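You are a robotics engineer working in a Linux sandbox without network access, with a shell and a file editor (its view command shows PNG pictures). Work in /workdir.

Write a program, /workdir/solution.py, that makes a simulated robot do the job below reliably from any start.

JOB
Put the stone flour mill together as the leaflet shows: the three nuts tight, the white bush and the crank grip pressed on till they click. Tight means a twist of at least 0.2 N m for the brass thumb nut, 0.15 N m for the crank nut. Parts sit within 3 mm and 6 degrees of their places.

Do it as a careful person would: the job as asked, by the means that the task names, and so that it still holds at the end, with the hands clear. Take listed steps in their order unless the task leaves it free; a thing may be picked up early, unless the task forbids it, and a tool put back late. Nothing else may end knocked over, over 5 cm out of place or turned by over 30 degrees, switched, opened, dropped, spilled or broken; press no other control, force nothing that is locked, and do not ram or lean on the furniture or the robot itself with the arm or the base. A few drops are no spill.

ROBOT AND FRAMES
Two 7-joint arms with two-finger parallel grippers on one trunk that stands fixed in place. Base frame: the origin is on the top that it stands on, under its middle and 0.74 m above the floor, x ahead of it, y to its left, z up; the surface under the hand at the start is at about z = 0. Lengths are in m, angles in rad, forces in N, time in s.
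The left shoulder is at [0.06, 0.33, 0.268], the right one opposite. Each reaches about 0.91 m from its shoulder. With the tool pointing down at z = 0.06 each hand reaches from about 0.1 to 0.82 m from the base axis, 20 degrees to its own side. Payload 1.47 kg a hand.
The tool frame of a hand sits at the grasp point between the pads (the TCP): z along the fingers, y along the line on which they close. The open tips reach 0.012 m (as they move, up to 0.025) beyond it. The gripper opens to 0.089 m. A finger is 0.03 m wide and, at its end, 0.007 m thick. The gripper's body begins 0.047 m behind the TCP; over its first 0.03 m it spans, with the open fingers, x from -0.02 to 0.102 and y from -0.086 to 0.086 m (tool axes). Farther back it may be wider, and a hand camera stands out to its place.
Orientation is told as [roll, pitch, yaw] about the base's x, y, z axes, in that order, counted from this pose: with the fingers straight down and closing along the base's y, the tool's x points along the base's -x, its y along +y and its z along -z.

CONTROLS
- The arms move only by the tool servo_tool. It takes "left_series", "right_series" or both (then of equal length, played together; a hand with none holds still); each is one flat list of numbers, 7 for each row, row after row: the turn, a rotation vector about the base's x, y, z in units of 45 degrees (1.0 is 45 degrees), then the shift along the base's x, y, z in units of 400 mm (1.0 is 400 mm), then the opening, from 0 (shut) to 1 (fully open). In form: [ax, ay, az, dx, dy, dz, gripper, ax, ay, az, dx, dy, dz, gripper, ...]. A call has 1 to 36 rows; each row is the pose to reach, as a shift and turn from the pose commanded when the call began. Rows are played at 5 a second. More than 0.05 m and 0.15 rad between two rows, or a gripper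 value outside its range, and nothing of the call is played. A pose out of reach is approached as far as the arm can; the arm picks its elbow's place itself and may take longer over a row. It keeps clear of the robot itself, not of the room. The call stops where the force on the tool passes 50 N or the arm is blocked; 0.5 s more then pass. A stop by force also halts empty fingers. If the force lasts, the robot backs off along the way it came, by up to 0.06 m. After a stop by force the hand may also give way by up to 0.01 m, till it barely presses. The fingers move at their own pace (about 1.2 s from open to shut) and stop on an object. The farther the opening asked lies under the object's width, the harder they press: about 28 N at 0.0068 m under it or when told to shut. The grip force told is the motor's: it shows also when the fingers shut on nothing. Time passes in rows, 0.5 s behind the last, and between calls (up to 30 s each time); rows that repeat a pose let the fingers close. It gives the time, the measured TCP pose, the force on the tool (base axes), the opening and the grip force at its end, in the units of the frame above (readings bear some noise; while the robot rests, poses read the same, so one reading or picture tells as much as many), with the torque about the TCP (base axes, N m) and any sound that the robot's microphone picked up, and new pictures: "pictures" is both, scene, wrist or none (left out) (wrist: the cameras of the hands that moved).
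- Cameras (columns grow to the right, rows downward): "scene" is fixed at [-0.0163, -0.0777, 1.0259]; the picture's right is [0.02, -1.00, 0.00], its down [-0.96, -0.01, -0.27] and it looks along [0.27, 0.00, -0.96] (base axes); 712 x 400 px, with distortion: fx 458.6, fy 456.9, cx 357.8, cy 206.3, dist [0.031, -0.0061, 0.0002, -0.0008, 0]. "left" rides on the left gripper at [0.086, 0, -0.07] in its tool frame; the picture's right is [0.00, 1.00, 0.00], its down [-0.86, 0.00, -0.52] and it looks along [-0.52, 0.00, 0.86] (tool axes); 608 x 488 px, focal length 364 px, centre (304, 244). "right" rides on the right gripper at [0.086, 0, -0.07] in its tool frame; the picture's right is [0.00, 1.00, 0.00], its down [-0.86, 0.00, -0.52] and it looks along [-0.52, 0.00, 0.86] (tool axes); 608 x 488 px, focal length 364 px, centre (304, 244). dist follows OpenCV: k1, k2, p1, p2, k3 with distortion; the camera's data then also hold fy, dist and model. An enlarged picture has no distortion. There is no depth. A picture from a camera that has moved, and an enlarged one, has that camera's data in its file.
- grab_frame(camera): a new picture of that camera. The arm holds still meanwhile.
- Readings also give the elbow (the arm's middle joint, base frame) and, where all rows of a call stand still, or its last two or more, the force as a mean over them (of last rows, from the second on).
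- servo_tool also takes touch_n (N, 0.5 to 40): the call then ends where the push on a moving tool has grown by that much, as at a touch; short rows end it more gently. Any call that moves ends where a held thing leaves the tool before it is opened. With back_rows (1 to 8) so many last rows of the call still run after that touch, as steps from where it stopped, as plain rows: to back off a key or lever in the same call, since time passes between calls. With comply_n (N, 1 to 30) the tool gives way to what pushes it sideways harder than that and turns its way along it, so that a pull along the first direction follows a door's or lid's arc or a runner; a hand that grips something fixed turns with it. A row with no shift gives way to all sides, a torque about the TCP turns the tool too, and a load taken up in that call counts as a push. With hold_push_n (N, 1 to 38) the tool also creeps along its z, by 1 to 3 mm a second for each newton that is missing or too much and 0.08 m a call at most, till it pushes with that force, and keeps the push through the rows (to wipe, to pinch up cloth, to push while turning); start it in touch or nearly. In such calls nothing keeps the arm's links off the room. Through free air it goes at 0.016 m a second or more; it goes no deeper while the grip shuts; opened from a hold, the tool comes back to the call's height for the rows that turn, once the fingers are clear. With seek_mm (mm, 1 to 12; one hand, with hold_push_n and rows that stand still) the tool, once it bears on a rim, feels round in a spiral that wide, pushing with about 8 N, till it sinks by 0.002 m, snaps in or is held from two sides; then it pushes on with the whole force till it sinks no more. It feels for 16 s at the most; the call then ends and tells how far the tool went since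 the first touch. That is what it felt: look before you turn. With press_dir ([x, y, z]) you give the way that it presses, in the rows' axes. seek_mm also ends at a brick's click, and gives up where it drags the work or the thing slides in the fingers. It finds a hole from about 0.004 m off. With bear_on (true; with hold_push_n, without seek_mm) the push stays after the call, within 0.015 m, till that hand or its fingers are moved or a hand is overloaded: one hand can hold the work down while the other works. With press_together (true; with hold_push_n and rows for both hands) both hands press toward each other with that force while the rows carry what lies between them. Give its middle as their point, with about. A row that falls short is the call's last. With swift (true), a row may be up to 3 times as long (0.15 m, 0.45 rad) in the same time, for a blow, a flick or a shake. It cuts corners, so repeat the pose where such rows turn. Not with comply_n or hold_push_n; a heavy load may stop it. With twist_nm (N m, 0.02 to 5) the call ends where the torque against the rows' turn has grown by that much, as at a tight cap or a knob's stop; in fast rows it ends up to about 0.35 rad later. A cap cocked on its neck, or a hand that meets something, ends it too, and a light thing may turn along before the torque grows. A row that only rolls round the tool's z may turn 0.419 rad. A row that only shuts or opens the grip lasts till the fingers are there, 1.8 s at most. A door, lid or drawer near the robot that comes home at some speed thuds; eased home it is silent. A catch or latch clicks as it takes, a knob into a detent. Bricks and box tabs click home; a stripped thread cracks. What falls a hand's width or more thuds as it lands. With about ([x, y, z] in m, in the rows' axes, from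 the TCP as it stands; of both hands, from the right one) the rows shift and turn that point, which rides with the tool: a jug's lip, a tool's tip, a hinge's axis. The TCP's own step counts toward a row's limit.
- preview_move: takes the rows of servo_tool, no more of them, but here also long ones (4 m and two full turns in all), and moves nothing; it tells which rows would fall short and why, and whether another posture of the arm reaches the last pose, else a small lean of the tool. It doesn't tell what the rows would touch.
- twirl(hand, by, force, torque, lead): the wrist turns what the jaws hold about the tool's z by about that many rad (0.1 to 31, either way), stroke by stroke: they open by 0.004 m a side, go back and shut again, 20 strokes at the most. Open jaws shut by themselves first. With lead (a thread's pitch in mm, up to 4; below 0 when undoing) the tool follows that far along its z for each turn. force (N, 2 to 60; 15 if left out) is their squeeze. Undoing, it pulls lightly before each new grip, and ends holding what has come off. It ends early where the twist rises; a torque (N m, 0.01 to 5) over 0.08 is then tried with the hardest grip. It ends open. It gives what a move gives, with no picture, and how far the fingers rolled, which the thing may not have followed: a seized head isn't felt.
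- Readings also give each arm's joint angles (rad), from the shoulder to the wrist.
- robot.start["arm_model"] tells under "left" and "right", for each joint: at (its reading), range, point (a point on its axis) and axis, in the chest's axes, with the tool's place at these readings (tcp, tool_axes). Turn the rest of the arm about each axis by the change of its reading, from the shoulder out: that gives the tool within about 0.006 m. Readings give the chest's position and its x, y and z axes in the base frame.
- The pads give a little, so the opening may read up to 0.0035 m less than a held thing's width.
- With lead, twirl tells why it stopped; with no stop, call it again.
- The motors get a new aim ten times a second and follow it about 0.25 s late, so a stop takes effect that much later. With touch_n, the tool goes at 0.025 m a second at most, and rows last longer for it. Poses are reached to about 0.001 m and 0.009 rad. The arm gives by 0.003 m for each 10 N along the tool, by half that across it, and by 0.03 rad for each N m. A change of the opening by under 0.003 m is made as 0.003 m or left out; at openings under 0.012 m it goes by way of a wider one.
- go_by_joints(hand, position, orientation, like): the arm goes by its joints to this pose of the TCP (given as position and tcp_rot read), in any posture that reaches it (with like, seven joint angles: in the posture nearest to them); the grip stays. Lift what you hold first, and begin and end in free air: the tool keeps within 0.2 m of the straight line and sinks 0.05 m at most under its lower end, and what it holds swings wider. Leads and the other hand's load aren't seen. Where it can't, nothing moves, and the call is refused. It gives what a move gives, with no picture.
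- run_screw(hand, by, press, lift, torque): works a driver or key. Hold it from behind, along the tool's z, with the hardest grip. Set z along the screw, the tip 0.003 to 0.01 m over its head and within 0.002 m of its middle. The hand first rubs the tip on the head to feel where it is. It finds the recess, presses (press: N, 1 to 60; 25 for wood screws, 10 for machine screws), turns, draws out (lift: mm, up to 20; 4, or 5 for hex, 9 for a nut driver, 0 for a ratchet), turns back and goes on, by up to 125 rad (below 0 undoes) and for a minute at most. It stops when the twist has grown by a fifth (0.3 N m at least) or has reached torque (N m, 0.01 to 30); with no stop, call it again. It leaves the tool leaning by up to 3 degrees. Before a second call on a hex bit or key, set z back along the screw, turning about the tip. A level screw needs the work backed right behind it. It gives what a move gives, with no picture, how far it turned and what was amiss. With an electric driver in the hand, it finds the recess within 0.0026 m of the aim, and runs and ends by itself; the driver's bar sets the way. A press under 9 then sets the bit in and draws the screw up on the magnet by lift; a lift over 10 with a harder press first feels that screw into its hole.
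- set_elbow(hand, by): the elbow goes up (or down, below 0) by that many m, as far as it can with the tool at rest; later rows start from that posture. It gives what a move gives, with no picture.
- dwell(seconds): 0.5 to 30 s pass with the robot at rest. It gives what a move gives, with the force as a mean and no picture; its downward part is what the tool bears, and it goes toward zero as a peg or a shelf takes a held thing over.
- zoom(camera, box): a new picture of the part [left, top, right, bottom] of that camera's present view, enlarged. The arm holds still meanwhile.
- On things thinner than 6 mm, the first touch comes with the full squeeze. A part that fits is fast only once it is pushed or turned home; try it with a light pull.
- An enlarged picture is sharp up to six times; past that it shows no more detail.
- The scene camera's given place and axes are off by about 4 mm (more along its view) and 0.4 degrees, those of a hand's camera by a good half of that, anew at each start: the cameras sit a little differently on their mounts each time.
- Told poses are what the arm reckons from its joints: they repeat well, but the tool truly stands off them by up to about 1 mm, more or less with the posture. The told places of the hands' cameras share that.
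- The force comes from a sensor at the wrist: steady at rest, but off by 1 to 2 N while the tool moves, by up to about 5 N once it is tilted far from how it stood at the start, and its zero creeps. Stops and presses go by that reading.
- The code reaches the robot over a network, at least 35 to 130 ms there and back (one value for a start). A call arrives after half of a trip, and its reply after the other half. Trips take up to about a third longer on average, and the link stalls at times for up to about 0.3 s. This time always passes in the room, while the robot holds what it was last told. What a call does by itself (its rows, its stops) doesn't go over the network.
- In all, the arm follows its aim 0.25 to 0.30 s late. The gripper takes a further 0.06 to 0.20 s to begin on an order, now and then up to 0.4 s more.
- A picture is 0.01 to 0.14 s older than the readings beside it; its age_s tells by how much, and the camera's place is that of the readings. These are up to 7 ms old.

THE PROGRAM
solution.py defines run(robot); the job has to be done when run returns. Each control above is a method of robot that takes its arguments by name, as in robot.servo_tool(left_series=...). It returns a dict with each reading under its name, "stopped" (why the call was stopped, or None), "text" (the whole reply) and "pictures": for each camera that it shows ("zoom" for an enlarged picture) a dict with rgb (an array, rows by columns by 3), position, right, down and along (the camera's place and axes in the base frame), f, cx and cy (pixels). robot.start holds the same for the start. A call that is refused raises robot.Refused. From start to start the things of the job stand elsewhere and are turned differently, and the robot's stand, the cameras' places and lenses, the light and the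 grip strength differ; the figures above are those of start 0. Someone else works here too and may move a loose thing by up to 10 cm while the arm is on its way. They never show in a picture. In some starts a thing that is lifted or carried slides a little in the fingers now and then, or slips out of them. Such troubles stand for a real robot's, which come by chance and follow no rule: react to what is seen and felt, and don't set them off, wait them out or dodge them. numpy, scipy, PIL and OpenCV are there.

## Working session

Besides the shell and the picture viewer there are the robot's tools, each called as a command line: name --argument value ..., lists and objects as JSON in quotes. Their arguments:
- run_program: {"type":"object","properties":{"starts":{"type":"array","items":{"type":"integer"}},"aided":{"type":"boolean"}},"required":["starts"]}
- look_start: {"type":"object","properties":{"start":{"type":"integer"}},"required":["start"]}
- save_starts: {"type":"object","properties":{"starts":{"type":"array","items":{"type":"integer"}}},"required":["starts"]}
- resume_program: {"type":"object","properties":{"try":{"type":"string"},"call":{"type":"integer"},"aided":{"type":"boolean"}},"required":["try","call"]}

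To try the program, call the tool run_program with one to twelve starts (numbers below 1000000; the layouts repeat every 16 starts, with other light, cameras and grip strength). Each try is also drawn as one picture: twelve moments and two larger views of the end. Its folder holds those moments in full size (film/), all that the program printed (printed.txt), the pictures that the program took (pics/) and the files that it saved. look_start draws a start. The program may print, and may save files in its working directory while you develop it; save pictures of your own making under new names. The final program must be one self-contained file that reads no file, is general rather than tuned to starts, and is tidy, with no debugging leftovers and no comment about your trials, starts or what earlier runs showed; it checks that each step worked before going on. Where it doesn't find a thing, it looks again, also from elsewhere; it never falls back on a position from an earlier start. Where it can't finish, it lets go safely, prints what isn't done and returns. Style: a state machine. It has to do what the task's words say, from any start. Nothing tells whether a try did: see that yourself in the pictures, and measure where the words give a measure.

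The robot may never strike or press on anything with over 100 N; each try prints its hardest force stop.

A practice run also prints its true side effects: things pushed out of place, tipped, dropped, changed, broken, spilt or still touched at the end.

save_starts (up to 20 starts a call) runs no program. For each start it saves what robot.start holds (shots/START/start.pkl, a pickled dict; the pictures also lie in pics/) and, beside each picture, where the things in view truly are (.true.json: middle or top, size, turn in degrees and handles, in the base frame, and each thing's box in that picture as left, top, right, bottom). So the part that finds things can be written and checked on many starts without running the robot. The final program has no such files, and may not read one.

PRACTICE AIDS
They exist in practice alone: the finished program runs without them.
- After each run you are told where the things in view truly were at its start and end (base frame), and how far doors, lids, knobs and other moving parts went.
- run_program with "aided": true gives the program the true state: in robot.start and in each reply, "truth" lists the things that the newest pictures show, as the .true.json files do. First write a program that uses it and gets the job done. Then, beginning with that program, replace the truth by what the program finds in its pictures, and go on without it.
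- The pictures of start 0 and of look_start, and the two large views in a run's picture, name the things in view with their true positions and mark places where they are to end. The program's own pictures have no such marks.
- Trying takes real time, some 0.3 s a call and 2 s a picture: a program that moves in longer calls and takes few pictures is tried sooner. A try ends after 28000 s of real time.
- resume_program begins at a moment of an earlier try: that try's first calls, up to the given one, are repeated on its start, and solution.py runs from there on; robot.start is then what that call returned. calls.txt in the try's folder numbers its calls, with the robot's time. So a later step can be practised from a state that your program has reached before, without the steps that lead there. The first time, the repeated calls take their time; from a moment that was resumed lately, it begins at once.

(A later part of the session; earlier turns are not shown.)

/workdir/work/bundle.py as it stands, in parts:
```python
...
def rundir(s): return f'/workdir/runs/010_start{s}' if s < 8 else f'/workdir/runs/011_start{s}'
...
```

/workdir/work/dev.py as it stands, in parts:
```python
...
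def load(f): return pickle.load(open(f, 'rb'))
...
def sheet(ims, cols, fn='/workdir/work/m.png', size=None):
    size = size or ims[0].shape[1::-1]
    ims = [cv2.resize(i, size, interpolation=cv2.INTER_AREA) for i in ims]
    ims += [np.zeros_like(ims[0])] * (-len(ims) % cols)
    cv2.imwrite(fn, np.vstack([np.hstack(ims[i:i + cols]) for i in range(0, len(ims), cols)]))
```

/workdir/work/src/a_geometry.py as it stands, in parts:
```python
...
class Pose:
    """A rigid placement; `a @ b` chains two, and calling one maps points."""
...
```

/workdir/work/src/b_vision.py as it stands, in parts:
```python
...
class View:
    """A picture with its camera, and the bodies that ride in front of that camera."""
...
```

```bash
cd /workdir/work; cat exp9.py exp10.py run9.py
```

```text
# physics experiments
def grasp_of(kind, angle, pitch=0.0):
    tip = hand_pose((kind.hold[0] * MM, kind.hold[1] * MM, max(kind.tips * MM, MM + 0.015 * abs(math.sin(pitch)))), angle, pitch)
    return tip @ Pose((0, 0, -tip_length(kind.width * MM)))

def wide(kind):
    return min(kind.width * MM + 0.016, OPEN)

def ease(arm, tool, opening, columns):
    high = tool.raised(0.09)
    wind = (arm.spare_wind(tool) - 0.3) / 0.6
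    reach = min(arm.spare_reach(tool), arm.spare_reach(high)) / 0.04
    wrist = tool((0, 0, -WRIST))
    near = min((apart(wrist, other.shoulder) - 0.18) / 0.04 for other in ARMS)
    gap = clearance(tool(hand_points(round(opening / MM))), columns) / 0.012
    return min(wind, reach, near, gap, 1.0) + 0.05 * min(wind, 3) + 0.05 * min(gap, 3)

class Job:
    def __init__(self, robot):
        self.robot = robot
        self.arms = [Arm(robot, side) for side in SIDES]
        self.room = Room(self.arms)
        self.todo = []

    def plan(self, thing, goal, arms=None, pitches=(0.0,)):
        global ARMS; ARMS = self.arms
        kind, columns = thing.kind, self.room.columns(thing)
        angles = kind.sides or np.arange(24) * TURN / 24
        period = kind.period or TURN / 24
        best = None
        for arm in arms or self.arms:
            cache = {}
            def worth(tool):
                key = tuple(np.round([*tool.p, math.cos(tool.yaw), math.sin(tool.yaw)], 3))
                if key not in cache:
                    cache[key] = ease(arm, tool, wide(kind), columns)
                return cache[key]
            for angle, pitch in [(a, p) for a in angles for p in pitches]:
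                grasp = grasp_of(kind, angle, pitch)
                pick = worth(thing.pose @ grasp)
                for spin in np.arange(0, TURN - 0.01, period):
                    end = goal.spun(spin)
                    place = worth(end @ grasp)
                    swing = abs(arm.posture(thing.pose @ grasp)[3] - arm.posture(end @ grasp)[3])
                    score = min(pick, place) + 0.3 * (pick + place) - 0.02 * swing - abs(pitch) - 0.1 * apart(thing.pose.p, arm.shoulder)
                    if best is None or score > best[0]:
                        best = (score, arm, grasp, end, pick, place)
        print('plan', kind.name, best[1].side, 'pick %.2f place %.2f' % best[4:], 'yaws', (thing.pose @ best[2]).yaw, (best[3] @ best[2]).yaw)
        return best[1:4]

    def travel(self, arm, goal, held=None, in_hand=None):
        points = hand_points(round(arm.width / MM))
        if held:
            points = np.vstack([points, in_hand(part_points(held.kind))])
        columns = self.room.columns(held)
        for height in np.arange(0.1, 0.4, 0.015):
            start, end = (pose.raised(max(0, height - pose.p[2])) for pose in (arm.aim, goal))
            start, end = (self.within(arm, pose) for pose in (start, end))
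            stops = [start, *arm.legs(start, end)]
            if all(clearance(pose(points), columns) > 0.025 for a, b in zip(stops, stops[1:]) for pose in arm.swing(a, b)):
                break
        if start.p[2] > arm.aim.p[2] + MM:
            arm.move(start)
        for stop in stops[1:]:
            if not arm.swing_to(stop):
                raise Trouble('swing')
        if end.p[2] > goal.p[2] + MM:
            arm.move(goal)

    def within(self, arm, pose):
        inward = unit((arm.shoulder - pose.p) * (1, 1, 0))
        while arm.spare_reach(pose) < 0.012:
            pose = pose.shifted(0.005 * inward)
        return pose

    def lean_on(self, arm, force, rise=5, sink=0.008):
        out = unit((arm.aim.p - arm.shoulder) * (1, 1, 0))
        start = arm.aim
        for i in range(14):
            push = np.clip(force + 3 - arm.force[2], 0, rise)
            goal = arm.aim.shifted(-push * MM * (0.45 * UP + 0.2 * out) + 0.12 * MM * arm.force * (1, 1, 0))
            reply = arm.note(self.robot.servo_tool(**{arm.side + '_series': arm.series([goal])}, pictures='none'))
            arm.aim = arm.tool if reply['stopped'] else goal
            print('     lean', arm.tool.p / MM, 'F', arm.force, reply['stopped'] or '')
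            if arm.force[2] > force or 'heard' in reply or start.p[2] - arm.tool.p[2] > sink: break
        snap(arm.view(), 'leaning')
        arm.move(start, 0.004)

    def use(self, arm):
        for other in self.arms:
            park = hand_pose((0.28, other.sign * 0.73, 0.34), other.sign * 1.07 + math.pi)
            if other is not arm and apart(other.tool.p, park.p) > 0.02:
                self.travel(other, park)

    def locate(self, arm, thing, search=0.008):
        kind = thing.kind
        turns = ((0.0, 0.0, 0.0),)
        if kind.period:
            turns = [(0, 0, a) for a in np.radians([-6, -3, 0, 3, 6])]
        view = arm.close_view(thing.pose(kind.corners), search + 2 * MM)
        fit = fit_model(kind.solids, thing.pose, [view], Freedom((search, search, 0), (.005, .005, 0, 0, 0, 0.1 if kind.period else 0), turns),
                        self.room.bodies(thing.pose.p, thing))
        print('  locate', kind.name, (fit.pose.p - thing.pose.p) / MM, 'dyaw %.2f' % math.degrees(wrap(fit.pose.yaw - thing.pose.yaw)), 'share %.2f' % fit.share)
        thing.pose = fit.pose

    def pick(self, arm, thing, grasp):
        kind = thing.kind
        self.use(arm)
        tool = thing.pose @ grasp
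        self.travel(arm, tool.raised(max(0.03, thing.pose.p[2] + kind.height + 0.06 - tool.p[2])))
        self.locate(arm, thing)
        tool = thing.pose @ grasp
        arm.set_opening(wide(kind))
        ok = arm.play(line(arm.aim, tool.raised(0.025)) + line(tool.raised(0.025), tool, 0.005), touch_n=8)
        self.locate(arm, thing, 0.002)
        in_hand = arm.tool.inverse @ thing.pose
        arm.set_opening(0.0)
        print('  picked', kind.name, ok, 'width %.1f' % (arm.width / MM), 'off', (in_hand.p - grasp.inverse.p) / MM, 'F', arm.force, arm.reply['%s_gripper_force' % arm.side])
        hold = in_hand(np.array([*kind.hold, 0]) * MM)
        in_hand = in_hand.shifted((0, -hold[1], 0))
        arm.play(line(arm.aim, arm.aim.raised(0.035), 0.012))
        print('  lifted F', arm.force, 'M', arm.moment)
        return in_hand

    def in_hand(self, arm, thing, in_hand):
        kind = thing.kind
        pose = arm.tool @ in_hand
        view = arm.close_view(pose(kind.corners), 4 * MM)
        turn = 0.05 if kind.period else 0
        fit = fit_model(kind.solids, pose, [view], Freedom((.002, 0, 0), (.002, .0005, 0, 0.001, 0.002, turn), axes=arm.tool.R))
        now = arm.tool.inverse @ fit.pose
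        print('  in hand', kind.name, (now.p - in_hand.p) / MM, 'turn', turn_of(now.R @ in_hand.R.T), 'share %.2f' % fit.share)
        return now

    def find_mill(self, arm, extra=()):
        base = self.room.base
        view = arm.close_view(base.pose(BASE.corners), 4 * MM)
        fit = fit_model(BASE.solids, base.pose, [view], Freedom((.005, .005, 0), (.005, .005, 0, 0, 0, .05)),
                        [*self.room.bodies(base.pose.p, base), *extra])
        print('  base', (fit.pose.p - base.pose.p) / MM, 'dyaw %.2f' % math.degrees(wrap(fit.pose.yaw - base.pose.yaw)), 'share %.2f' % fit.share)
        self.room.move_mill(fit.pose)

    def lower(self, arm, start, marks, force=12):
        """marks: (depth below start, step) pairs"""
        rows, at = line(arm.aim, start, 0.005), start
        for depth, step in marks:
            nxt = start.raised(-depth)
            if nxt.p[2] < at.p[2] - 1e-5:
                rows += line(at, nxt, step); at = nxt
        return arm.play(rows, touch_n=force)

    def say(self, arm, tag, in_hand):
        part = self.room.base.pose.inverse @ arm.tool @ in_hand
        extra = [l.replace("the force on the tool changed by as much as was asked; the commanded pose now lies on the row's line, as far along as the tool got", 'touch') for l in arm.reply['text'].split('\n') if not l.startswith(('left_', 'right_', 't:', 'chest'))]
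        print('  ', tag, 't', arm.reply['t'], 'at', part.p / MM, 'q7 %.2f' % arm.joints[6], 'F', arm.force, 'M', arm.moment, 'w %.1f' % (arm.width / MM), extra)

    def let_go(self, arm, thing, in_hand):
        thing.pose = arm.tool @ in_hand
        thing.pose = flat(*thing.pose.p, thing.pose.yaw)
        arm.set_opening(min(thing.kind.width * MM + 0.012, OPEN))
        arm.move(arm.aim.raised(max(0.03, thing.pose.p[2] + thing.kind.height + 0.05 - arm.aim.p[2])), 0.02)

    def relocate(self, thing, goal):
        arm, grasp, end = self.plan(thing, goal, pitches=(0, 0.2, -0.2, 0.35, -0.35))
        in_hand = self.pick(arm, thing, grasp)
        self.travel(arm, end.raised(0.04) @ in_hand.inverse, thing, in_hand)
        ok = self.lower(arm, end.raised(0.006) @ in_hand.inverse, [(0.009, MM)])
        self.say(arm, 'set down', in_hand)
        self.let_go(arm, thing, in_hand)
        thing.pose.p[2] = 0

    def bring(self, step):
        thing = min((t for t in self.room.things if t.kind is step.kind and not t.step), key=lambda t: apart(t.pose.p, self.room.base.pose(step.seat.p)))
        kind, room = thing.kind, self.room
        arm, grasp, end = self.plan(thing, room.base.pose @ step.seat)
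        seat = room.base.pose.inverse @ end
        in_hand = self.pick(arm, thing, grasp)
        top = max(t.pose.p[2] + t.kind.height for t in room.mill)
        goal = end @ in_hand.inverse
        back = max(0, kind.width * MM / 2 + 0.012 - (top + 0.012 - step.entry * MM) * 0.75)
        hover = goal.raised(top + 0.012 - end.p[2]).shifted(-back * goal.R[:, 0])
        if step.way == 'slide':
            hover = goal.shifted(room.base.pose.R @ (0, -0.095, 0.01))
        self.travel(arm, hover, thing, in_hand)
        in_hand = self.in_hand(arm, thing, in_hand)
        thing.pose = arm.tool @ in_hand
        self.find_mill(arm)
        end = room.base.pose @ seat
        if step.over is not BASE:
            mate = room.fitted(step.over)
            view = arm.close_view(mate.pose(mate.kind.corners)[mate.kind.corners[:, 2] > 0.002], 0.012)
            fit = fit_model(mate.kind.solids, mate.pose, [view], Freedom((.003, .003, 0), (.003, .003, 0, 0, 0, .05 if mate.kind.period else 0)), room.bodies(mate.pose.p, mate))
            print('  mate', mate.kind.name, (room.base.pose.inverse @ fit.pose).p / MM, 'dyaw %.2f' % math.degrees(wrap(fit.pose.yaw - mate.pose.yaw)), 'share %.2f' % fit.share)
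            if step.over in (SHAFT, CRANK):
                change = fit.pose @ mate.pose.inverse
                end = (change @ end).raised(end.p[2] - (change @ end).p[2])
                mate.pose = fit.pose
        if step.way != 'slide':
            arm.move(end.raised(top + 0.012 - end.p[2]) @ in_hand.inverse, 0.02)
        return arm, thing, in_hand, end

    def insert(self, step, arm, in_hand, end):
        over = step.entry * MM + 0.003 - end.p[2]
        start = end.raised(over) @ in_hand.inverse
        ok = self.lower(arm, start, [(min(0.007, over + 0.003), MM), (over - 0.005, 0.005), (over + 0.006, MM)])
        self.say(arm, 'insert %s (seat %s)' % (step.kind.name, step.at), in_hand)

    def screw(self, step, arm, in_hand, thing):
        checkpoint(self, 'before screw')
        for i in range(3):
            reply = arm.note(self.robot.twirl(hand=arm.side, by=2.5, torque=step.twist + 0.1, lead=1))
            arm.aim = arm.tool
            arm.opening = arm.width
            self.say(arm, 'twirl', in_hand)
            snap(arm.close_view((arm.tool @ in_hand)(thing.kind.corners), 0.1), 'twirled')
            if reply['stopped']: break

    def press(self, step, arm, in_hand, thing):
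        checkpoint(self, 'before press')
        arm.play([arm.aim] * 12, hold_push_n=25)
        self.say(arm, 'press', in_hand)
        print(arm.reply['text'][-400:])

    def fit(self, step):
        arm, thing, in_hand, end = self.bring(step)
        if step.way == 'slide':
            out = self.room.base.pose.R @ (0, -1, 0)
            tool = end @ in_hand.inverse
            arm.move(tool.shifted(0.083 * out), 0.01)
            a, b, c = (tool.shifted(d * out) for d in (0.07, 0.004, -0.003))
            arm.play(line(arm.aim, a, 0.0015) + line(a, b, 0.005) + line(b, c, 0.001), touch_n=6)
            self.say(arm, 'slide', in_hand)
        else:
            self.insert(step, arm, in_hand, end)
        if step.way == 'screw':
            self.screw(step, arm, in_hand, thing)
        if step.way == 'press':
            self.press(step, arm, in_hand, thing)
        snap(arm.close_view((arm.tool @ in_hand)(thing.kind.corners), 0.02), 'seated')
        self.let_go(arm, thing, in_hand)
        thing.step = step
        snap(arm.close_view(thing.pose(thing.kind.corners), 0.02), 'released')

def seed(job):
    import json
    names = {'mill base': BASE, 'flour drawer': DRAWER, 'cork pad': CORK, 'bed stone': BED, 'stone spring': SPRING, 'runner stone': RUNNER, 'stone casing': CASING,
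             'mill pillar': PILLAR, 'mill bridge': BRIDGE, 'grain hopper': HOPPER, 'hopper lid': LID, 'drive shaft': SHAFT, 'mill crank': CRANK, 'crank washer': WASHER, 'brass thumb nut': NUT}
    d = json.load(open('/workdir/shots/0/pics/000_scene.true.json'))
    for t in (d if isinstance(d, list) else d['things']):
        kind = names[t['name']]
        pose = flat(*t['centre'][:2], t['foot_top_z'][0] if kind is SHAFT else 0, math.radians(t['yaw']))
        pose = pose.shifted(-pose.R @ ((kind.low + kind.high) / 2 * (1, 1, 0)))
        job.room.things.append(Thing(kind, pose))
    job.room.things += [Thing(BUSH, flat(0.394, -0.091)), Thing(NUT, flat(0.206, -0.181)), Thing(CRANK_NUT, flat(0.662, 0.049))]
    job.room.fixed += [column(0.377, 0.125, 0.03, 0.03), column(0.30, 0.26, 0.025, 0.022), column(0.33, 0.6, 0.08, half=(0.07, 0.17)), column(0.3, -0.7, 0.15, half=(0.3, 0.17)), column(0.8, 0, 1, half=(0.03, 1))]
    job.room.add_board(np.array([0.545, -0.47, 0]), np.array([0.545, -0.04, 0]))
    job.room.add_board(np.array([0.545, 0.39, 0]), np.array([0.545, 0.8, 0]))
    import pickle
    sv = pickle.load(open('/workdir/runs/010_start0/survey.pkl', 'rb'))
    for arm in job.arms:
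        arm.mount = camera_mount([p for p in sv if p['side'] == arm.side])
        arm.lens = job.robot.start['pictures'][arm.side]
def lying(middle, yaw):
    R = about_z(yaw) @ turned((0, math.pi / 2, 0))
    return Pose(np.array(middle) - R @ (0, 0, 0.02), R)
def stand_grip(job, L, spot):
    grip = Thing(GRIP, lying((0.301, 0.268, 0.012), math.pi / 2)); job.room.things.append(grip)
    job.use(L)
    job.travel(L, hand_pose((0.301, 0.268, 0.085), 2.6))
    view = L.close_view(grip.pose(GRIP.corners), 0.01)
    fits = [fit_model(GRIP.solids, lying((0.301, 0.268, 0.012), yaw), [view], Freedom((.004, .004, 0), (.004, .004, .0003, .03, .03, .1))) for yaw in (math.pi / 2, -math.pi / 2)]
    print('grip', [(f.share, f.pose.p, f.pose.R[:, 2]) for f in fits])
    grip.pose = max(fits, key=lambda f: f.share).pose
    u = grip.pose.R[:, 2]; yaw = math.atan2(u[1], u[0]); pitch = 0.9
    R = hand_pose((0, 0, 0), yaw, pitch).R
    at = grip.pose((0, 0, 0.024))
    corner = np.array([-0.015, 0, tip_length(0.024)])
    low = np.array([*(at - 0.003 * u)[:2], 0.0015])
    tool = Pose(low - R @ corner, R)
    L.set_opening(0.042)
    job.travel(L, tool.raised(0.05))
    print(L.joints, L.tool.p, L.reply['left_elbow'])
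    print(L.play(line(L.aim, tool, 0.005), touch_n=8))
    snap(L.view(), 'grip open')
    L.set_opening(0)
    in_hand = L.tool.inverse @ grip.pose
    print('width', L.width, L.force)
    L.move(L.aim.raised(0.05), 0.015)
    snap(L.close_view((L.tool @ in_hand)(GRIP.corners), 0.01), 'grip held', GRIP.solids, L.tool @ in_hand)
    end = flat(*spot)
    end = end.spun(2.6 - (end @ in_hand.inverse).yaw)
    job.travel(L, end.raised(0.04) @ in_hand.inverse, grip, in_hand)
    print(L.joints, L.tool.p, L.reply['left_elbow'])
    snap(L.close_view((L.tool @ in_hand)(GRIP.corners), 0.01), 'grip up', GRIP.solids, L.tool @ in_hand)
    job.lower(L, end.raised(0.006) @ in_hand.inverse, [(0.01, MM)], 5)
    print('stood', (L.tool @ in_hand).p, L.force)
    grip.pose = flat(*(L.tool @ in_hand).p[:2])
    L.set_opening(0.045)
    L.move(L.aim.raised(0.06), 0.015)
    snap(L.close_view(grip.pose(GRIP.corners), 0.01), 'grip stands', GRIP.solids, grip.pose)
    return grip
def run(robot):
    robot = Counted(robot)
    job = restored(robot)
    job.fit(LEAFLET[17]); checkpoint(job, 'nut')
```

```bash
cd /workdir/work; cat dev.py bundle.py exp6.py ortho.py ls.py; ls ../runs; ls ../runs/022_start0; cat ../runs/022_start0/printed.txt | tail -40
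```

```text
import glob, pickle, json, os, time
_src = os.path.join(os.path.dirname(os.path.abspath(__file__)), 'src')
for _f in sorted(glob.glob(_src + '/*.py')):
    exec(compile(open(_f).read(), _f, 'exec'))
np.set_printoptions(precision=3, suppress=True, linewidth=170)
def load(f): return pickle.load(open(f, 'rb'))
def start(s): return load(f'/workdir/shots/{s}/start.pkl')
def tool_of(r, side): return Pose(r[side + '_position'], Rotation.from_euler('xyz', r[side + '_tcp_rot']).as_matrix() @ np.diag([-1., 1, -1]))
def draw(view, solids, pose, bodies=(), im=None, colour=(0, 0, 255), step=0.7e-3, up=1, gamma=1.0):
    if im is None:
        im = view.rgb[:, :, ::-1].copy()
        if gamma != 1: im = (255 * (im / 255.) ** gamma).astype(np.uint8)
        im = cv2.resize(im, None, fx=up, fy=up, interpolation=cv2.INTER_CUBIC)
    for u, v in (contour(solids, pose, view, step, bodies)[1] + 0.5) * up - 0.5:
        im[int(round(v)), int(round(u))] = colour
        if up > 1: im[int(round(v)), int(round(u)) - 1] = colour
    return im
def sheet(ims, cols, fn='/workdir/work/m.png', size=None):
    size = size or ims[0].shape[1::-1]
    ims = [cv2.resize(i, size, interpolation=cv2.INTER_AREA) for i in ims]
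    ims += [np.zeros_like(ims[0])] * (-len(ims) % cols)
    cv2.imwrite(fn, np.vstack([np.hstack(ims[i:i + cols]) for i in range(0, len(ims), cols)]))
from dev import *
from scipy.spatial import cKDTree
def rundir(s): return f'/workdir/runs/010_start{s}' if s < 8 else f'/workdir/runs/011_start{s}'
def mount_of(s, side): return camera_mount([p for p in load(rundir(s) + '/survey.pkl') if p['side'] == side])
def group(s, name):
    pics = [p for p in load(rundir(s) + '/multi.pkl') if p['name'] == name]
    side = pics[0]['side']
    first = [p for p in load(rundir(s) + '/survey.pkl') if p['side'] == side][0]
    t = pics[0]['truth']
    return dict(s=s, pics=pics, corr=mount_of(s, side), first=first, pose=flat(*t['centre'][:2], t['foot_top_z'][0], math.radians(t['yaw'])), truth=t)
def views_of(g): return [View(p, Pose(*p['tool']) @ g['corr'], [(fingers(p['w']), Pose(*p['tool']))]) for p in g['pics']]
def bundle(make, q0, groups, reach=(1.2, .8, .6, .4, .3, .3), cam=(2, 4), prior=1.0, z=1.0, yaw=False, tilt=3, step=0.0006, extra=lambda g: ()):
    q0 = np.array(q0, float); q = q0.copy(); nq = len(q)
    for g in groups:
        g.setdefault('E', [Edges(p['rgb'], 1.2) for p in g['pics']]); g['acc'] = np.zeros(12)
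    for rc in reach:
        S = make(*q); Sk = [make(*(q + 0.1 * np.eye(nq)[k])) for k in range(nq)]
        N = nq + 12 * len(groups); A = np.zeros((N, N)); b = np.zeros(N); ss = sw = 0
        lam = np.zeros(N); acc = np.zeros(N); lam[:nq] = 1 / prior ** 2; acc[:nq] = q - q0
        for gi, g in enumerate(groups):
            pose = g['pose']; o = nq + 12 * gi
            lam[o:o + 12] = 1 / np.array([10, 10, z, tilt, tilt, 50 if yaw else 1e-3] + [cam[0]] * 3 + [cam[1]] * 3) ** 2; acc[o:o + 12] = g['acc']
            for v, e in zip(views_of(g), g['E']):
                P, uv, n = contour(S, pose, v, step, extra(g)); gr = v.grain(pose.p)
                if len(P) < 10: continue
                off, c = nearest_edges(e, uv, n, max(rc * MM / gr, 1.5))
                J = np.zeros((len(P), N))
                dirs = [*np.eye(3), *(np.cross(a, P - pose.p) for a in np.eye(3)), *(-v.pose.R.T), *(-np.cross(a, P - v.pose.p) for a in v.pose.R.T)]
                J[:, o:o + 12] = np.einsum('nk,nkj->nj', n, flow(v, P, dirs)) * MM
                eye = pose.inverse(v.pose.p)
                for k in range(nq):
                    D = pose(np.vstack([p[0] for s in Sk[k] for p in s.edges(eye, 0.00015)])); j = cKDTree(D).query(P)[1]
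                    J[:, k] = np.einsum('nk,nk->n', n, v.project(D[j]) - uv) / 0.1
                J *= gr / MM; m = off * gr / MM; w = c / (1 + (2.5 * m / rc) ** 2) / 0.4 ** 2
                A += J.T @ (J * w[:, None]); b += J.T @ (w * m); ss += (w * m * m).sum(); sw += w.sum()
        st = np.linalg.solve(A + np.diag(lam), b - lam * acc); q = q + st[:nq]
        for gi, g in enumerate(groups):
            d = st[nq + 12 * gi:][:12]; g['acc'] += d
            g['pose'] = Pose(g['pose'].p + d[:3] * MM, turned(d[3:6] * MM) @ g['pose'].R)
            g['corr'] = g['corr'] @ Pose(d[6:9] * MM, turned(d[9:] * MM))
    return q, math.sqrt(ss / sw)
def seed(make, q0, g, yaw=False):
    g['pose'] = fit_model(make(*q0), g['pose'], views_of(g), Freedom((.003, .003, 0), (.003, .003, 0, 0, 0, .05 if yaw else 0))).pose
import pickle
np.set_printoptions(precision=3, suppress=True, linewidth=170)
def shot(arm, pic=None):
    return dict(pic or arm.picture(), side=arm.side, tool=(arm.tool.p, arm.tool.R), w=arm.width)
def run(robot):
    L, R = arms = [Arm(robot, side) for side in SIDES]
    out = [shot(a) for a in arms] + [dict(robot.start['pictures']['scene'], side='scene')]
    play_together({a: line(a.aim, hand_pose((min(a.aim.p[0], 0.42), a.aim.p[1], 0.36), a.aim.yaw)) for a in arms})
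    stops = [(0.24, 0.0), (0.45, 0.10), (0.24, 0.22), (0.45, 0.34), (0.32, 0.48)]
    def station(a, x, y): return hand_pose((x, a.sign * (y + 0.10), 0.33), a.sign * math.pi / 2, 0.35)
    plan = {L: [station(L, x, y) for x, y in stops], R: [station(R, x, y + 0.08) for x, y in stops[::-1]]}
    for a in (R, L):
        a.straighten(plan[a][0])
    out += [shot(a) for a in arms]
    for i in range(1, 5):
        ok = play_together({a: a.crossing(a.aim, plan[a][i], a.present_wind()) for a in arms}, look=True)
        if not ok: print(L.reply["text"])
        out += [shot(a) for a in arms]
    pickle.dump(out, open('survey.pkl', 'wb'))
import numpy as np, cv2
def proj(pic,P):
    d=np.asarray(P,float)-pic['position']; z=d@pic['along']
    x=d@pic['right']/z; y=d@pic['down']/z
    if 'dist' in pic and pic['dist'] is not None:
        k1,k2,p1,p2,k3=pic['dist']; r2=x*x+y*y; g=1+k1*r2+k2*r2*r2+k3*r2**3
        x,y=x*g+2*p1*x*y+p2*(r2+2*x*x), y*g+p1*(r2+2*y*y)+2*p2*x*y
    return np.stack([pic['cx']+pic['f']*x,pic['cy']+pic.get('fy',pic['f'])*y],-1)
def ortho(pic,o,a,b,ra,rb,s,grid=10,gain=1.0):
    """plane o + u*a + v*b, ranges in mm, s px per mm; v up"""
    u=np.arange(ra[0],ra[1],1/s); v=np.arange(rb[1],rb[0],-1/s)
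    U,V=np.meshgrid(u,v)
    P=np.array(o)+U[...,None]*np.array(a)/1000+V[...,None]*np.array(b)/1000
    q=(proj(pic,P)-0.5).astype(np.float32)
    im=cv2.remap(pic['rgb'][:,:,::-1].copy(),q[...,0],q[...,1],cv2.INTER_CUBIC)
    im=np.clip(im*gain,0,255).astype(np.uint8)
    ov=im.copy()
    for g in range(int(np.ceil(ra[0]/grid))*grid,int(ra[1]),grid):
        x=int(round((g-ra[0])*s)); cv2.line(ov,(x,0),(x,im.shape[0]),(255,255,0),1)
    for g in range(int(np.ceil(rb[0]/grid))*grid,int(rb[1]),grid):
        y=int(round((rb[1]-g)*s)); cv2.line(ov,(0,y),(im.shape[1],y),(255,255,0),1)
    im=cv2.addWeighted(im,0.7,ov,0.3,0)
    for g in range(int(np.ceil(ra[0]/grid))*grid,int(ra[1]),grid):
        cv2.putText(im,str(g),(int((g-ra[0])*s)+1,10),0,0.33,(0,0,255),1)
    for g in range(int(np.ceil(rb[0]/grid))*grid,int(rb[1]),grid):
        cv2.putText(im,str(g),(0,int((rb[1]-g)*s)-1),0,0.33,(0,0,255),1)
    return im
#!/usr/bin/env python3
"""ls.py RUN first last [cols] -> sheet of fit overlays"""
import sys, glob
from dev import *
run = sorted(glob.glob('/workdir/runs/%s*' % sys.argv[1]))[-1]
files = sorted(glob.glob(run + '/fits/*.jpg'))
sel = []
for a in sys.argv[2].split(','):
    if a[0].isdigit():
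        lo, hi = (a.split('-') * 2)[:2]
        sel += [f for f in files if int(lo) <= int(os.path.basename(f)[:3]) <= int(hi)]
    else:
        sel += [f for f in files if a in os.path.basename(f)]
cols = int(sys.argv[3]) if len(sys.argv) > 3 else 4
w = int(sys.argv[4]) if len(sys.argv) > 4 else 456
sheet([cv2.imread(f) for f in sel], cols, size=(w, w * 488 // 608))
print(len(sel), 'of', len(files))
002_start15
003_start15
004_start15
005_start0
006_start12
006_start14
007_start11
008_start11
009_start0
009_start11
009_start3
009_start6
010_start0
010_start1
010_start2
010_start3
010_start4
010_start5
010_start6
010_start7
011_start10
011_start11
011_start12
011_start13
011_start14
011_start15
011_start8
011_start9
012_start14
013_start0
014_start0
015_start0
016_start0
017_start0
018_start0
019_start0
020_start0
021_start0
022_start0
calls.txt
film
film.png
fits
pics
printed.txt
solution.py
states
here [469.7    9.18]
restored /workdir/runs/020_start0/states/469.60_9.176.pkl
plan crank nut left pick 1.22 place 1.20 yaws 2.356194490192345 1.9463092310982297
  locate crank nut [-3.45  3.05  0.  ] dyaw 0.00 share 0.76
  locate crank nut [-0.56 -0.49  0.  ] dyaw 0.00 share 0.70
  picked crank nut True width 27.2 off [-0.4   1.08 -0.03] F [-0.2 -0.1  0.4] 27.8
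  lifted F [-0.6 -0.2  0.1] M [ 0.04 -0.1  -0.01]
  in hand crank nut [-0.38  0.07 -0.  ] turn [ 0. -0.  0.] share 0.72
  base [-0.1  -0.42 -0.  ] dyaw -0.12 share 0.80
  mate shaft [ 1.59 -0.19 83.2 ] dyaw -0.00 share 0.83
   insert crank nut (seat (0, 0, 189)) t 491.6 at [  0.99  -1.95 194.4 ] q7 -0.33 F [ 0.  -0.7  0.5] M [-0.06 -0.07  0.01] w 27.2 ["left joints allow a turn about the tool's z of: [2.793, -3.491]", 'stopped in row 21 (left hand): touch']
[call 356 t 492] before screw
    !! call 357 twirl {'fingers rolled': 2.496, 'strokes': 3}
   twirl t 508.6 at [  1.41   1.24 194.11] q7 -0.71 F [-0.2 -0.3  0.2] M [ 0.04 -0.04  0.  ] w 41.6 ['fingers rolled: 2.496', 'strokes: 3']
    !! call 359 twirl {'fingers rolled': 2.496, 'strokes': 3}
   twirl t 526.1 at [  1.6    1.04 194.32] q7 -1.10 F [-0.3 -0.2  0.2] M [ 0.04 -0.04  0.  ] w 41.6 ['fingers rolled: 2.496', 'strokes: 3']
    !! call 361 twirl {'fingers rolled': 2.496, 'strokes': 3}
   twirl t 543.5 at [  1.27   0.86 194.23] q7 -1.48 F [-0.3 -0.3  0.4] M [ 0.05 -0.04  0.  ] w 41.6 ['fingers rolled: 2.496', 'strokes: 3']
[call 366 t 546] nut
```

View /workdir/start0/pics/000_scene.png

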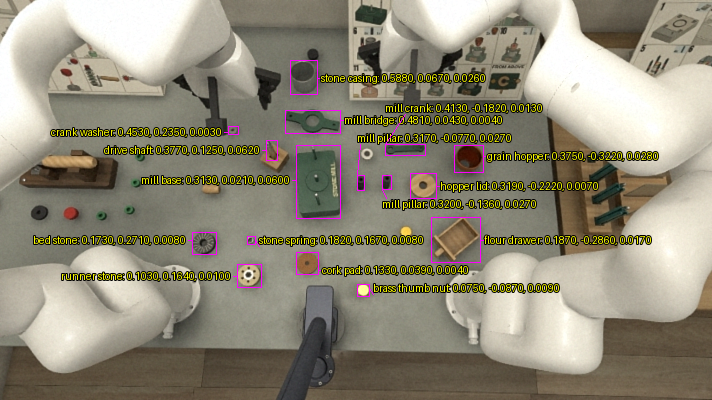

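View /workdir/work/leaf_a.png

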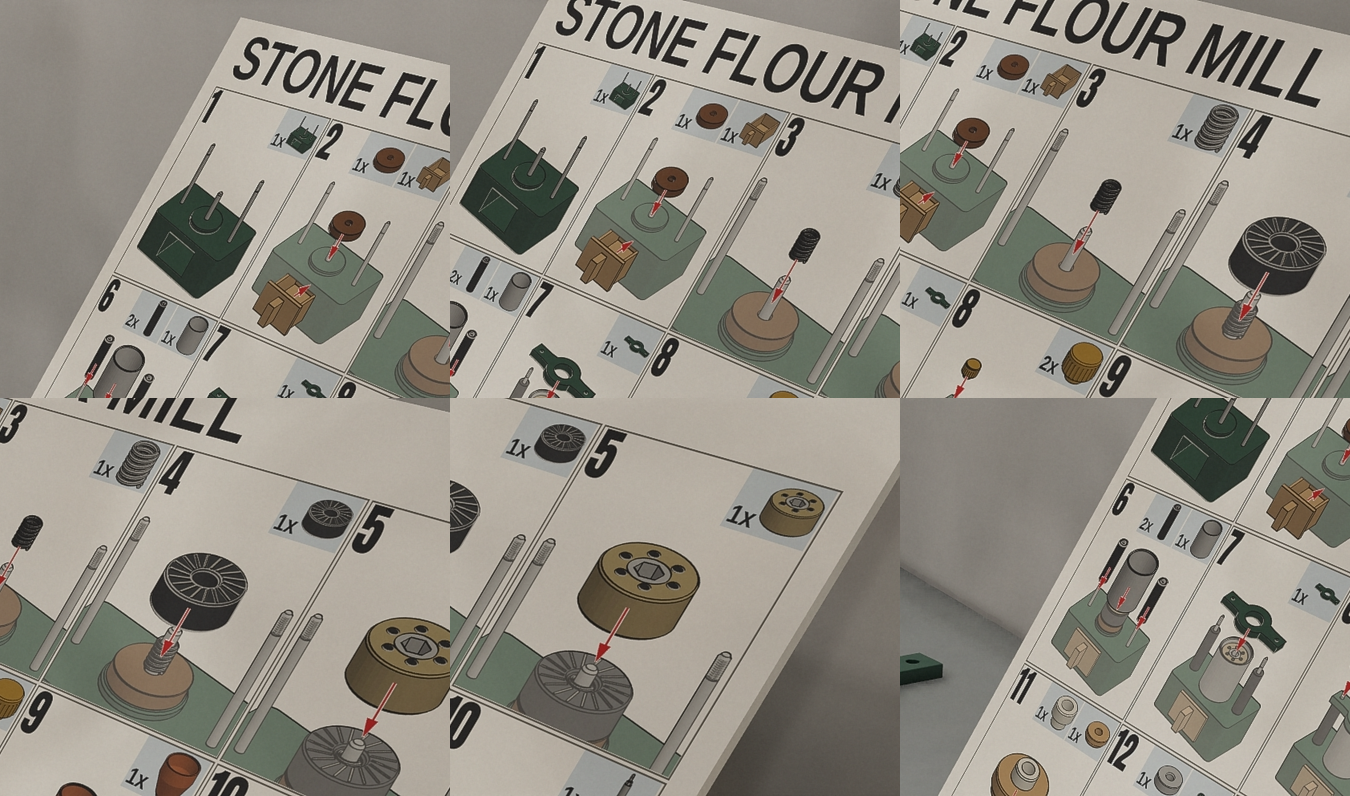

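View /workdir/work/leaf_c.png

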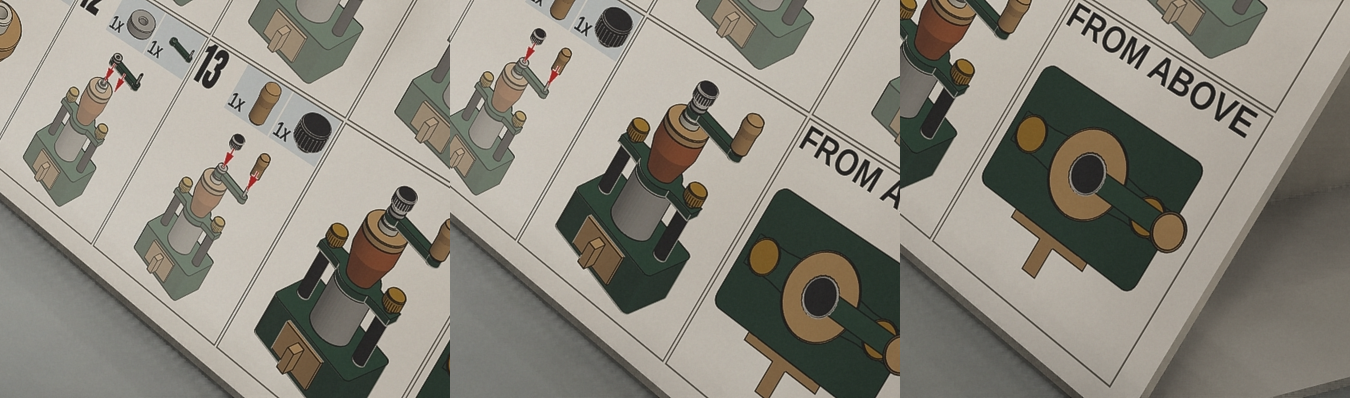

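```bash
cd /workdir/runs; cat 021_start0/printed.txt | tail -60; cat 021_start0/solution.py | tail -30
```

```text
plan bush right pick 1.24 place 0.35 yaws -1.832595714594046 -2.024581932313423
  locate bush [-0.42  0.57  0.  ] dyaw 0.00 share 0.93
  locate bush [ 0.42 -0.12  0.  ] dyaw 0.00 share 0.95
  picked bush True width 26.8 off [ 0.22  0.7  -0.73] F [ 0.3 -0.4 -0.1] 28.4
  lifted F [ 0.  -0.2  0.1] M [0.04 0.   0.01]
  locate lid [-0.43  0.74  0.  ] dyaw 0.00 share 0.79
    !! call 17 servo_tool {'stopped in row 18 (right hand)': "the force on the tool changed by as much as was asked; the commanded pose now lies on the row's line, as far along as the tool got"}
bush at [ 318.49 -221.45    7.4 ] [-0.2 -0.1  0.7]
    !! call 21 servo_tool {'stopped in row 11 (right hand)': "the force on the tool changed by as much as was asked; the commanded pose now lies on the row's line, as far along as the tool got"}
     lean [ 318.5 -221.6   48.5] F [0.9 0.  2.6] 
     lean [ 318.3 -221.6   48.5] F [ 0.7 -1.1  5. ] 
     lean [ 318.4 -221.7   48.4] F [-0.5  0.9  7.1] 
     lean [ 318.4 -221.8   48.4] F [-0.3  0.5  7.5] 
     lean [ 318.3 -221.5   48.4] F [ 0.4 -1.9  9.8] 
     lean [ 318.4 -221.6   48.3] F [-0.9 -0.2 12.3] 
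     lean [ 318.4 -221.5   48.3] F [-0.4 -0.7 14.2] 
     lean [ 318.6 -221.7   48.2] F [-1.2  1.1 16.2] 
     lean [ 318.5 -221.6   48.1] F [-0.7 -1.5 18.5] 
    !! call 31 servo_tool {'heard': 'snap'}
     lean [ 318.2 -221.8   47.1] F [-1.2  0.2 18.7] 
     lean [ 318.2 -221.8   47.1] F [-1.1  0.1 19. ] 
     lean [ 318.1 -221.8   47. ] F [-0.3  0.  20.2] 
     lean [ 318.1 -221.8   47. ] F [-0.8 -0.5 22.8] 
     lean [ 318.  -221.7   47. ] F [-0.4 -1.3 25. ] 
[call 38 t 45] bush
grip [(0.4634760705289673, array([0.3 , 0.25, 0.01]), array([-0.02,  1.  , -0.  ])), (0.24345549738219896, array([0.3 , 0.29, 0.01]), array([ 0., -1., -0.]))]
[ 0.14 -0.15 -0.59  2.85  0.85  1.06 -2.66] [0.3  0.28 0.08] [0.0631, 0.3589, 0.564]
True
width 0.0244 [-0.2 -0.5  0. ]
[ 0.65  0.38 -0.48  2.12 -0.07  1.31 -0.36] [0.4  0.31 0.07] [0.1959, 0.2571, 0.5219]
    !! call 60 servo_tool {'stopped in row 18 (left hand)': "the force on the tool changed by as much as was asked; the commanded pose now lies on the row's line, as far along as the tool got"}
stood [ 0.39  0.32 -0.  ] [-1.1  0.3  1. ]
[call 63 t 79] stood
plan crank grip left pick 1.30 place 1.22 yaws -2.879793265790644 2.408554367752175
  locate crank grip [-0.73 -0.11 -0.  ] dyaw 0.00 share 0.58
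  locate crank grip [-0.06 -0.33 -0.  ] dyaw 0.00 share 0.45
  picked crank grip True width 24.8 off [-0.3  0.4  0. ] F [-0.2  0.   0.2] 28.4
  lifted F [-0.7  0.2 -0.4] M [-0.04 -0.09  0.01]
  locate crank [ 0.38 -0.05 -0.  ] dyaw 0.22 share 0.72
grip at [ 416.25 -219.91    9.3 ] [-0.8  1.   3.4]
    !! call 80 servo_tool {'stopped in row 9 (left hand)': "the force on the tool changed by as much as was asked; the commanded pose now lies on the row's line, as far along as the tool got"}
     lean [ 416.  -219.5   71.7] F [-0.3 -0.8  1.7] 
     lean [ 415.8 -219.4   71.6] F [ 0.2 -0.2  3.5] 
     lean [ 415.8 -219.    71.8] F [ 0.3 -0.9  4.6] 
     lean [ 415.8 -219.    71.8] F [ 0.2 -1.   4.7] 
     lean [ 415.8 -219.    71.7] F [-0.1 -0.7  5.9] 
     lean [ 415.9 -219.1   71.7] F [-0.4  0.   7.4] 
     lean [ 415.8 -219.1   71.7] F [-0.2 -0.6  7.9] 
     lean [ 415.9 -218.8   71.6] F [-0.3 -0.6  9.4] 
     lean [ 415.7 -218.9   71.6] F [ 0.  -0.2 10.6] 
     lean [ 415.7 -219.    71.5] F [-0.2  0.4 12.2] 
     lean [ 415.7 -218.8   71.5] F [-0.4 -0.1 13. ] 
     lean [ 415.7 -218.8   71.5] F [-0.2 -0.1 13. ] 
     lean [ 415.5 -218.8   71.4] F [ 0.2  0.  14.1] 
     lean [ 415.4 -218.8   71.4] F [-0.1  0.6 15.5] 
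    job.travel(R, end.raised(0.04) @ in_hand.inverse, bush, in_hand)
    bush.pose = R.tool @ in_hand
    job.locate(R, lid)
    end = Pose(lid.pose.p + 0.006 * UP, end.R)
    job.lower(R, end.raised(0.011) @ in_hand.inverse, [(0.012, MM)], 4)
    print('bush at', (R.tool @ in_hand).p / MM, R.force)
    R.set_opening(0.04); R.move(R.aim.raised(0.02), 0.01); R.set_opening(0.016)
    R.play(line(R.aim, R.aim.raised(-0.02), 0.0015), touch_n=2)
    job.lean_on(R, 36, 3)
    R.move(R.aim.raised(0.07), 0.015); R.set_opening(0.06)
    snap(R.close_view(lid.pose(LID.corners), 0.01), 'pressed')
    checkpoint(job, 'bush')
    # B
    grip = stand_grip(job, L, (0.39, 0.0 + 0.32))
    checkpoint(job, 'stood')
    crank = loose(CRANK)
    seat = Pose((0.072, 0, 0.0077))
    arm, grasp, end = job.plan(grip, crank.pose @ seat, [L])
    in_hand = job.pick(L, grip, grasp)
    job.travel(L, end.raised(0.06) @ in_hand.inverse, grip, in_hand)
    grip.pose = L.tool @ in_hand
    job.locate(L, crank)
    end = Pose(crank.pose(seat.p), end.R)
    job.lower(L, end.raised(0.021) @ in_hand.inverse, [(0.022, MM)], 4)
    print('grip at', (L.tool @ in_hand).p / MM, L.force)
    L.set_opening(0.04); L.move(L.aim.raised(0.03), 0.01); L.set_opening(0.0)
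    L.play(line(L.aim, L.aim.raised(-0.02), 0.0015), touch_n=2)
    job.lean_on(L, 36, 3)
    L.move(L.aim.raised(0.07), 0.015); L.set_opening(0.06)
    snap(L.close_view(end(GRIP.corners), 0.02), 'pressed')
```

```bash
cd /workdir/work; python3 - <<'E'
from bundle import *
import collections
for s in range(8,16):
    print(s, collections.Counter(p['name'] for p in load(rundir(s)+'/multi.pkl')))
ims=[]
for s in range(8,16):
    ps=[p for p in load(rundir(s)+'/multi.pkl') if p['name'] in('stone spring','crank grip')]
    ims+=[p['rgb'][:,:,::-1] for p in ps[:4]]
import glob
for f in sorted(glob.glob('/workdir/runs/013_start0/fits/*spring*'))+sorted(glob.glob('/workdir/runs/021_start0/fits/*grip*')): ims.append(cv2.imread(f))
print(len(ims))
sheet(ims[:24],6,size=(304,244))
E
```

```text
8 Counter({'mill base': 8, 'hopper lid': 8})
9 Counter({'mill base': 8, 'hopper lid': 8})
10 Counter({'drive shaft': 8, 'hopper lid': 8})
11 Counter({'mill crank': 8, 'hopper lid': 8})
12 Counter({'flour drawer': 8, 'hopper lid': 8})
13 Counter({'mill bridge': 8, 'hopper lid': 8})
14 Counter({'mill base': 8, 'hopper lid': 8})
15 Counter({'drive shaft': 8, 'hopper lid': 8})
11
```

View /workdir/work/m.png

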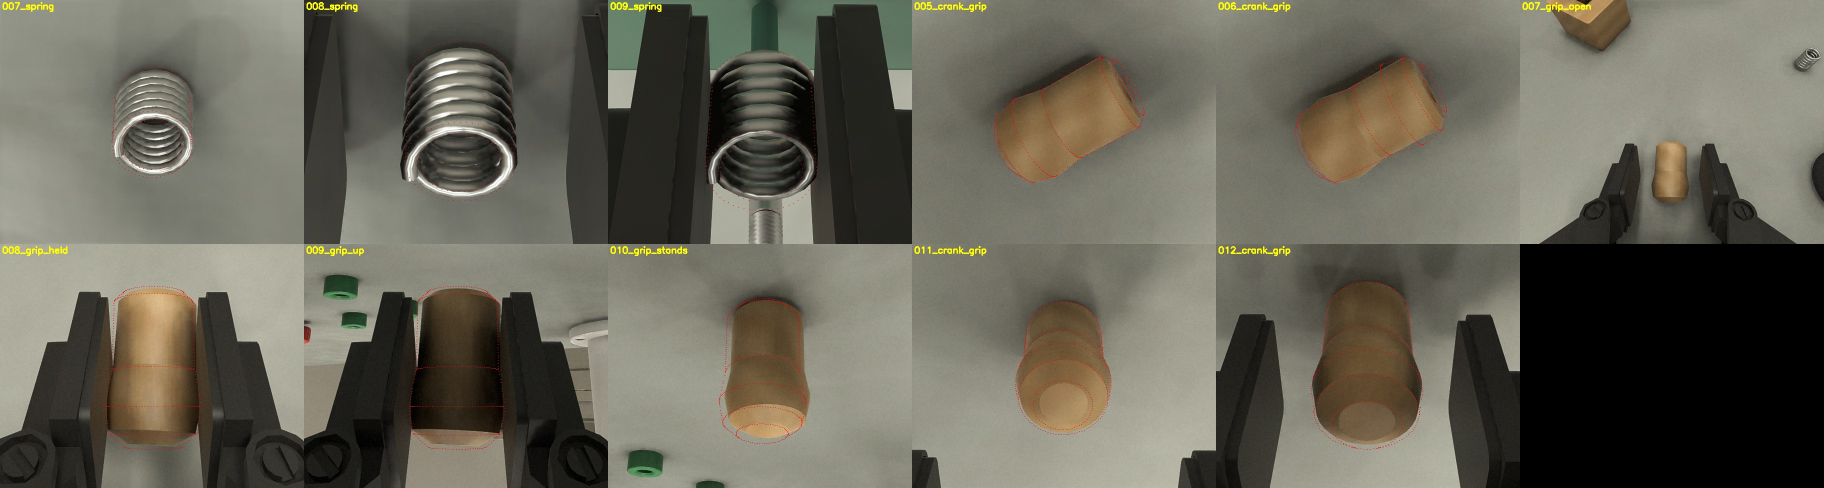

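```bash
cd /workdir/work; ls ../runs/013_start0/pics | head -40; ls ../runs/021_start0/pics; cat ../runs/013_start0/pics/*zoom.json | head -c 900; python3 - <<'E'
from dev import *
c=load('/workdir/runs/005_start0/closeups.pkl')
print(type(c), len(c)); 
print([ (p.get('name'), p['rgb'].shape) for p in c] if isinstance(c,list) else {k:len(v) for k,v in c.items()})
E
```

```text
000_left.json
000_left.png
000_right.json
000_right.png
000_scene.json
000_scene.png
010_zoom.json
010_zoom.png
013_zoom.json
013_zoom.png
021_zoom.json
021_zoom.png
022_zoom.json
022_zoom.png
026_zoom.json
026_zoom.png
029_zoom.json
029_zoom.png
034_zoom.json
034_zoom.png
037_zoom.json
037_zoom.png
043_zoom.json
043_zoom.png
044_zoom.json
044_zoom.png
048_zoom.json
048_zoom.png
052_zoom.json
052_zoom.png
000_left.json
000_left.png
000_right.json
000_right.png
000_scene.json
000_scene.png
008_zoom.json
008_zoom.png
012_zoom.json
012_zoom.png
019_zoom.json
019_zoom.png
045_zoom.json
045_zoom.png
052_zoom.json
052_zoom.png
061_left.json
061_left.png
065_zoom.json
065_zoom.png
071_zoom.json
071_zoom.png
076_zoom.json
076_zoom.png
080_zoom.json
080_zoom.png
083_zoom.json
083_zoom.png
091_zoom.json
091_zoom.png
117_zoom.json
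117_zoom.png
{"position": [0.1753, 0.114, 0.1376], "right": [0.8747, -0.4847, -0.0002], "down": [-0.4146, -0.7485, 0.5176], "along": [-0.251, -0.4526, -0.8556], "f": 952.7, "cx": 306.6, "cy": 241.4, "age_s": 0.046}{"position": [0.174, 0.1147, 0.0939], "right": [0.8749, -0.4843, 0.0004], "down": [-0.4144, -0.7482, 0.5181], "along": [-0.2507, -0.4535, -0.8552], "f": 924.0, "cx": 305.3, "cy": 68.6, "age_s": 0.019}{"position": [0.3805, 0.0721, 0.2235], "right": [0.6025, -0.7982, -0.0016], "down": [-0.6823, -0.516, 0.518], "along": [-0.4142, -0.3109, -0.8555], "f": 917.1, "cx": 305.3, "cy": 73.7, "age_s": 0.03}{"position": [0.3804, 0.0721, 0.2234], "right": [0.6022, -0.7985, -0.0018], "down": [-0.6825, -0.5158, 0.5179], "along": [-0.4144, -0.3106, -0.8555], "f": 420.2, "cx": 267.0, "cy": 268.3, "age_s": 0.02}{"position": [0.3809, 0.0713, 0.1463], "right": [0.5954, -0.8034, -0.0024], "down": [-0.6916, -0.5<class 'dict'> 36
{('grip', 0.543): 9, ('grip', 0.0): 9, ('bed', 0.543): 9, ('bed', 0.0): 9, ('spring', 0.543): 9, ('spring', 0.0): 9, ('runner', 0.543): 9, ('runner', 0.0): 9, ('cork', 0.543): 9, ('cork', 0.0): 9, ('washer', 0.543): 9, ('washer', 0.0): 9, ('bridge', 0.543): 9, ('bridge', 0.0): 9, ('base', 0.543): 9, ('base', 0.0): 9, ('shaft', 0.543): 9, ('shaft', 0.0): 9, ('casing', 0.543): 9, ('casing', 0.0): 9, ('cnut', 0.543): 9, ('cnut', 0.0): 9, ('crank', 0.543): 9, ('crank', 0.0): 9, ('bush', 0.543): 9, ('bush', 0.0): 9, ('pillar', 0.543): 9, ('pillar', 0.0): 9, ('hopper', 0.543): 9, ('hopper', 0.0): 9, ('lid', 0.543): 9, ('lid', 0.0): 9, ('drawer', 0.543): 9, ('drawer', 0.0): 9, ('nut', 0.543): 9, ('nut', 0.0): 9}
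```

```bash
cd /workdir/work; cat >> dev.py <<'E'
def pic_view(path):
    j = json.load(open(path + '.json')); j['rgb'] = cv2.imread(path + '.png')[:, :, ::-1]
    return told_view(j)
def told_view(j):
    R = np.array([j['right'], j['down'], j['along']], float).T
    u, _, vt = np.linalg.svd(R)
    return View(j, Pose(j['position'], u @ vt))
E
python3 - <<'E'
from dev import *
c=load('/workdir/runs/005_start0/closeups.pkl')
print(c[('spring',0.0)].keys())
ims=[c[k]['rgb'][:,:,::-1] for k in [('spring',0.0),('spring',0.543),('grip',0.0),('grip',0.543)]]
ims+=[cv2.imread('/workdir/runs/013_start0/pics/%s_zoom.png'%n) for n in ('037','043')]
sheet(ims,3)
E
```

```text
dict_keys(['position', 'right', 'down', 'along', 'f', 'cx', 'cy', 'age_s', 'rgb'])
```

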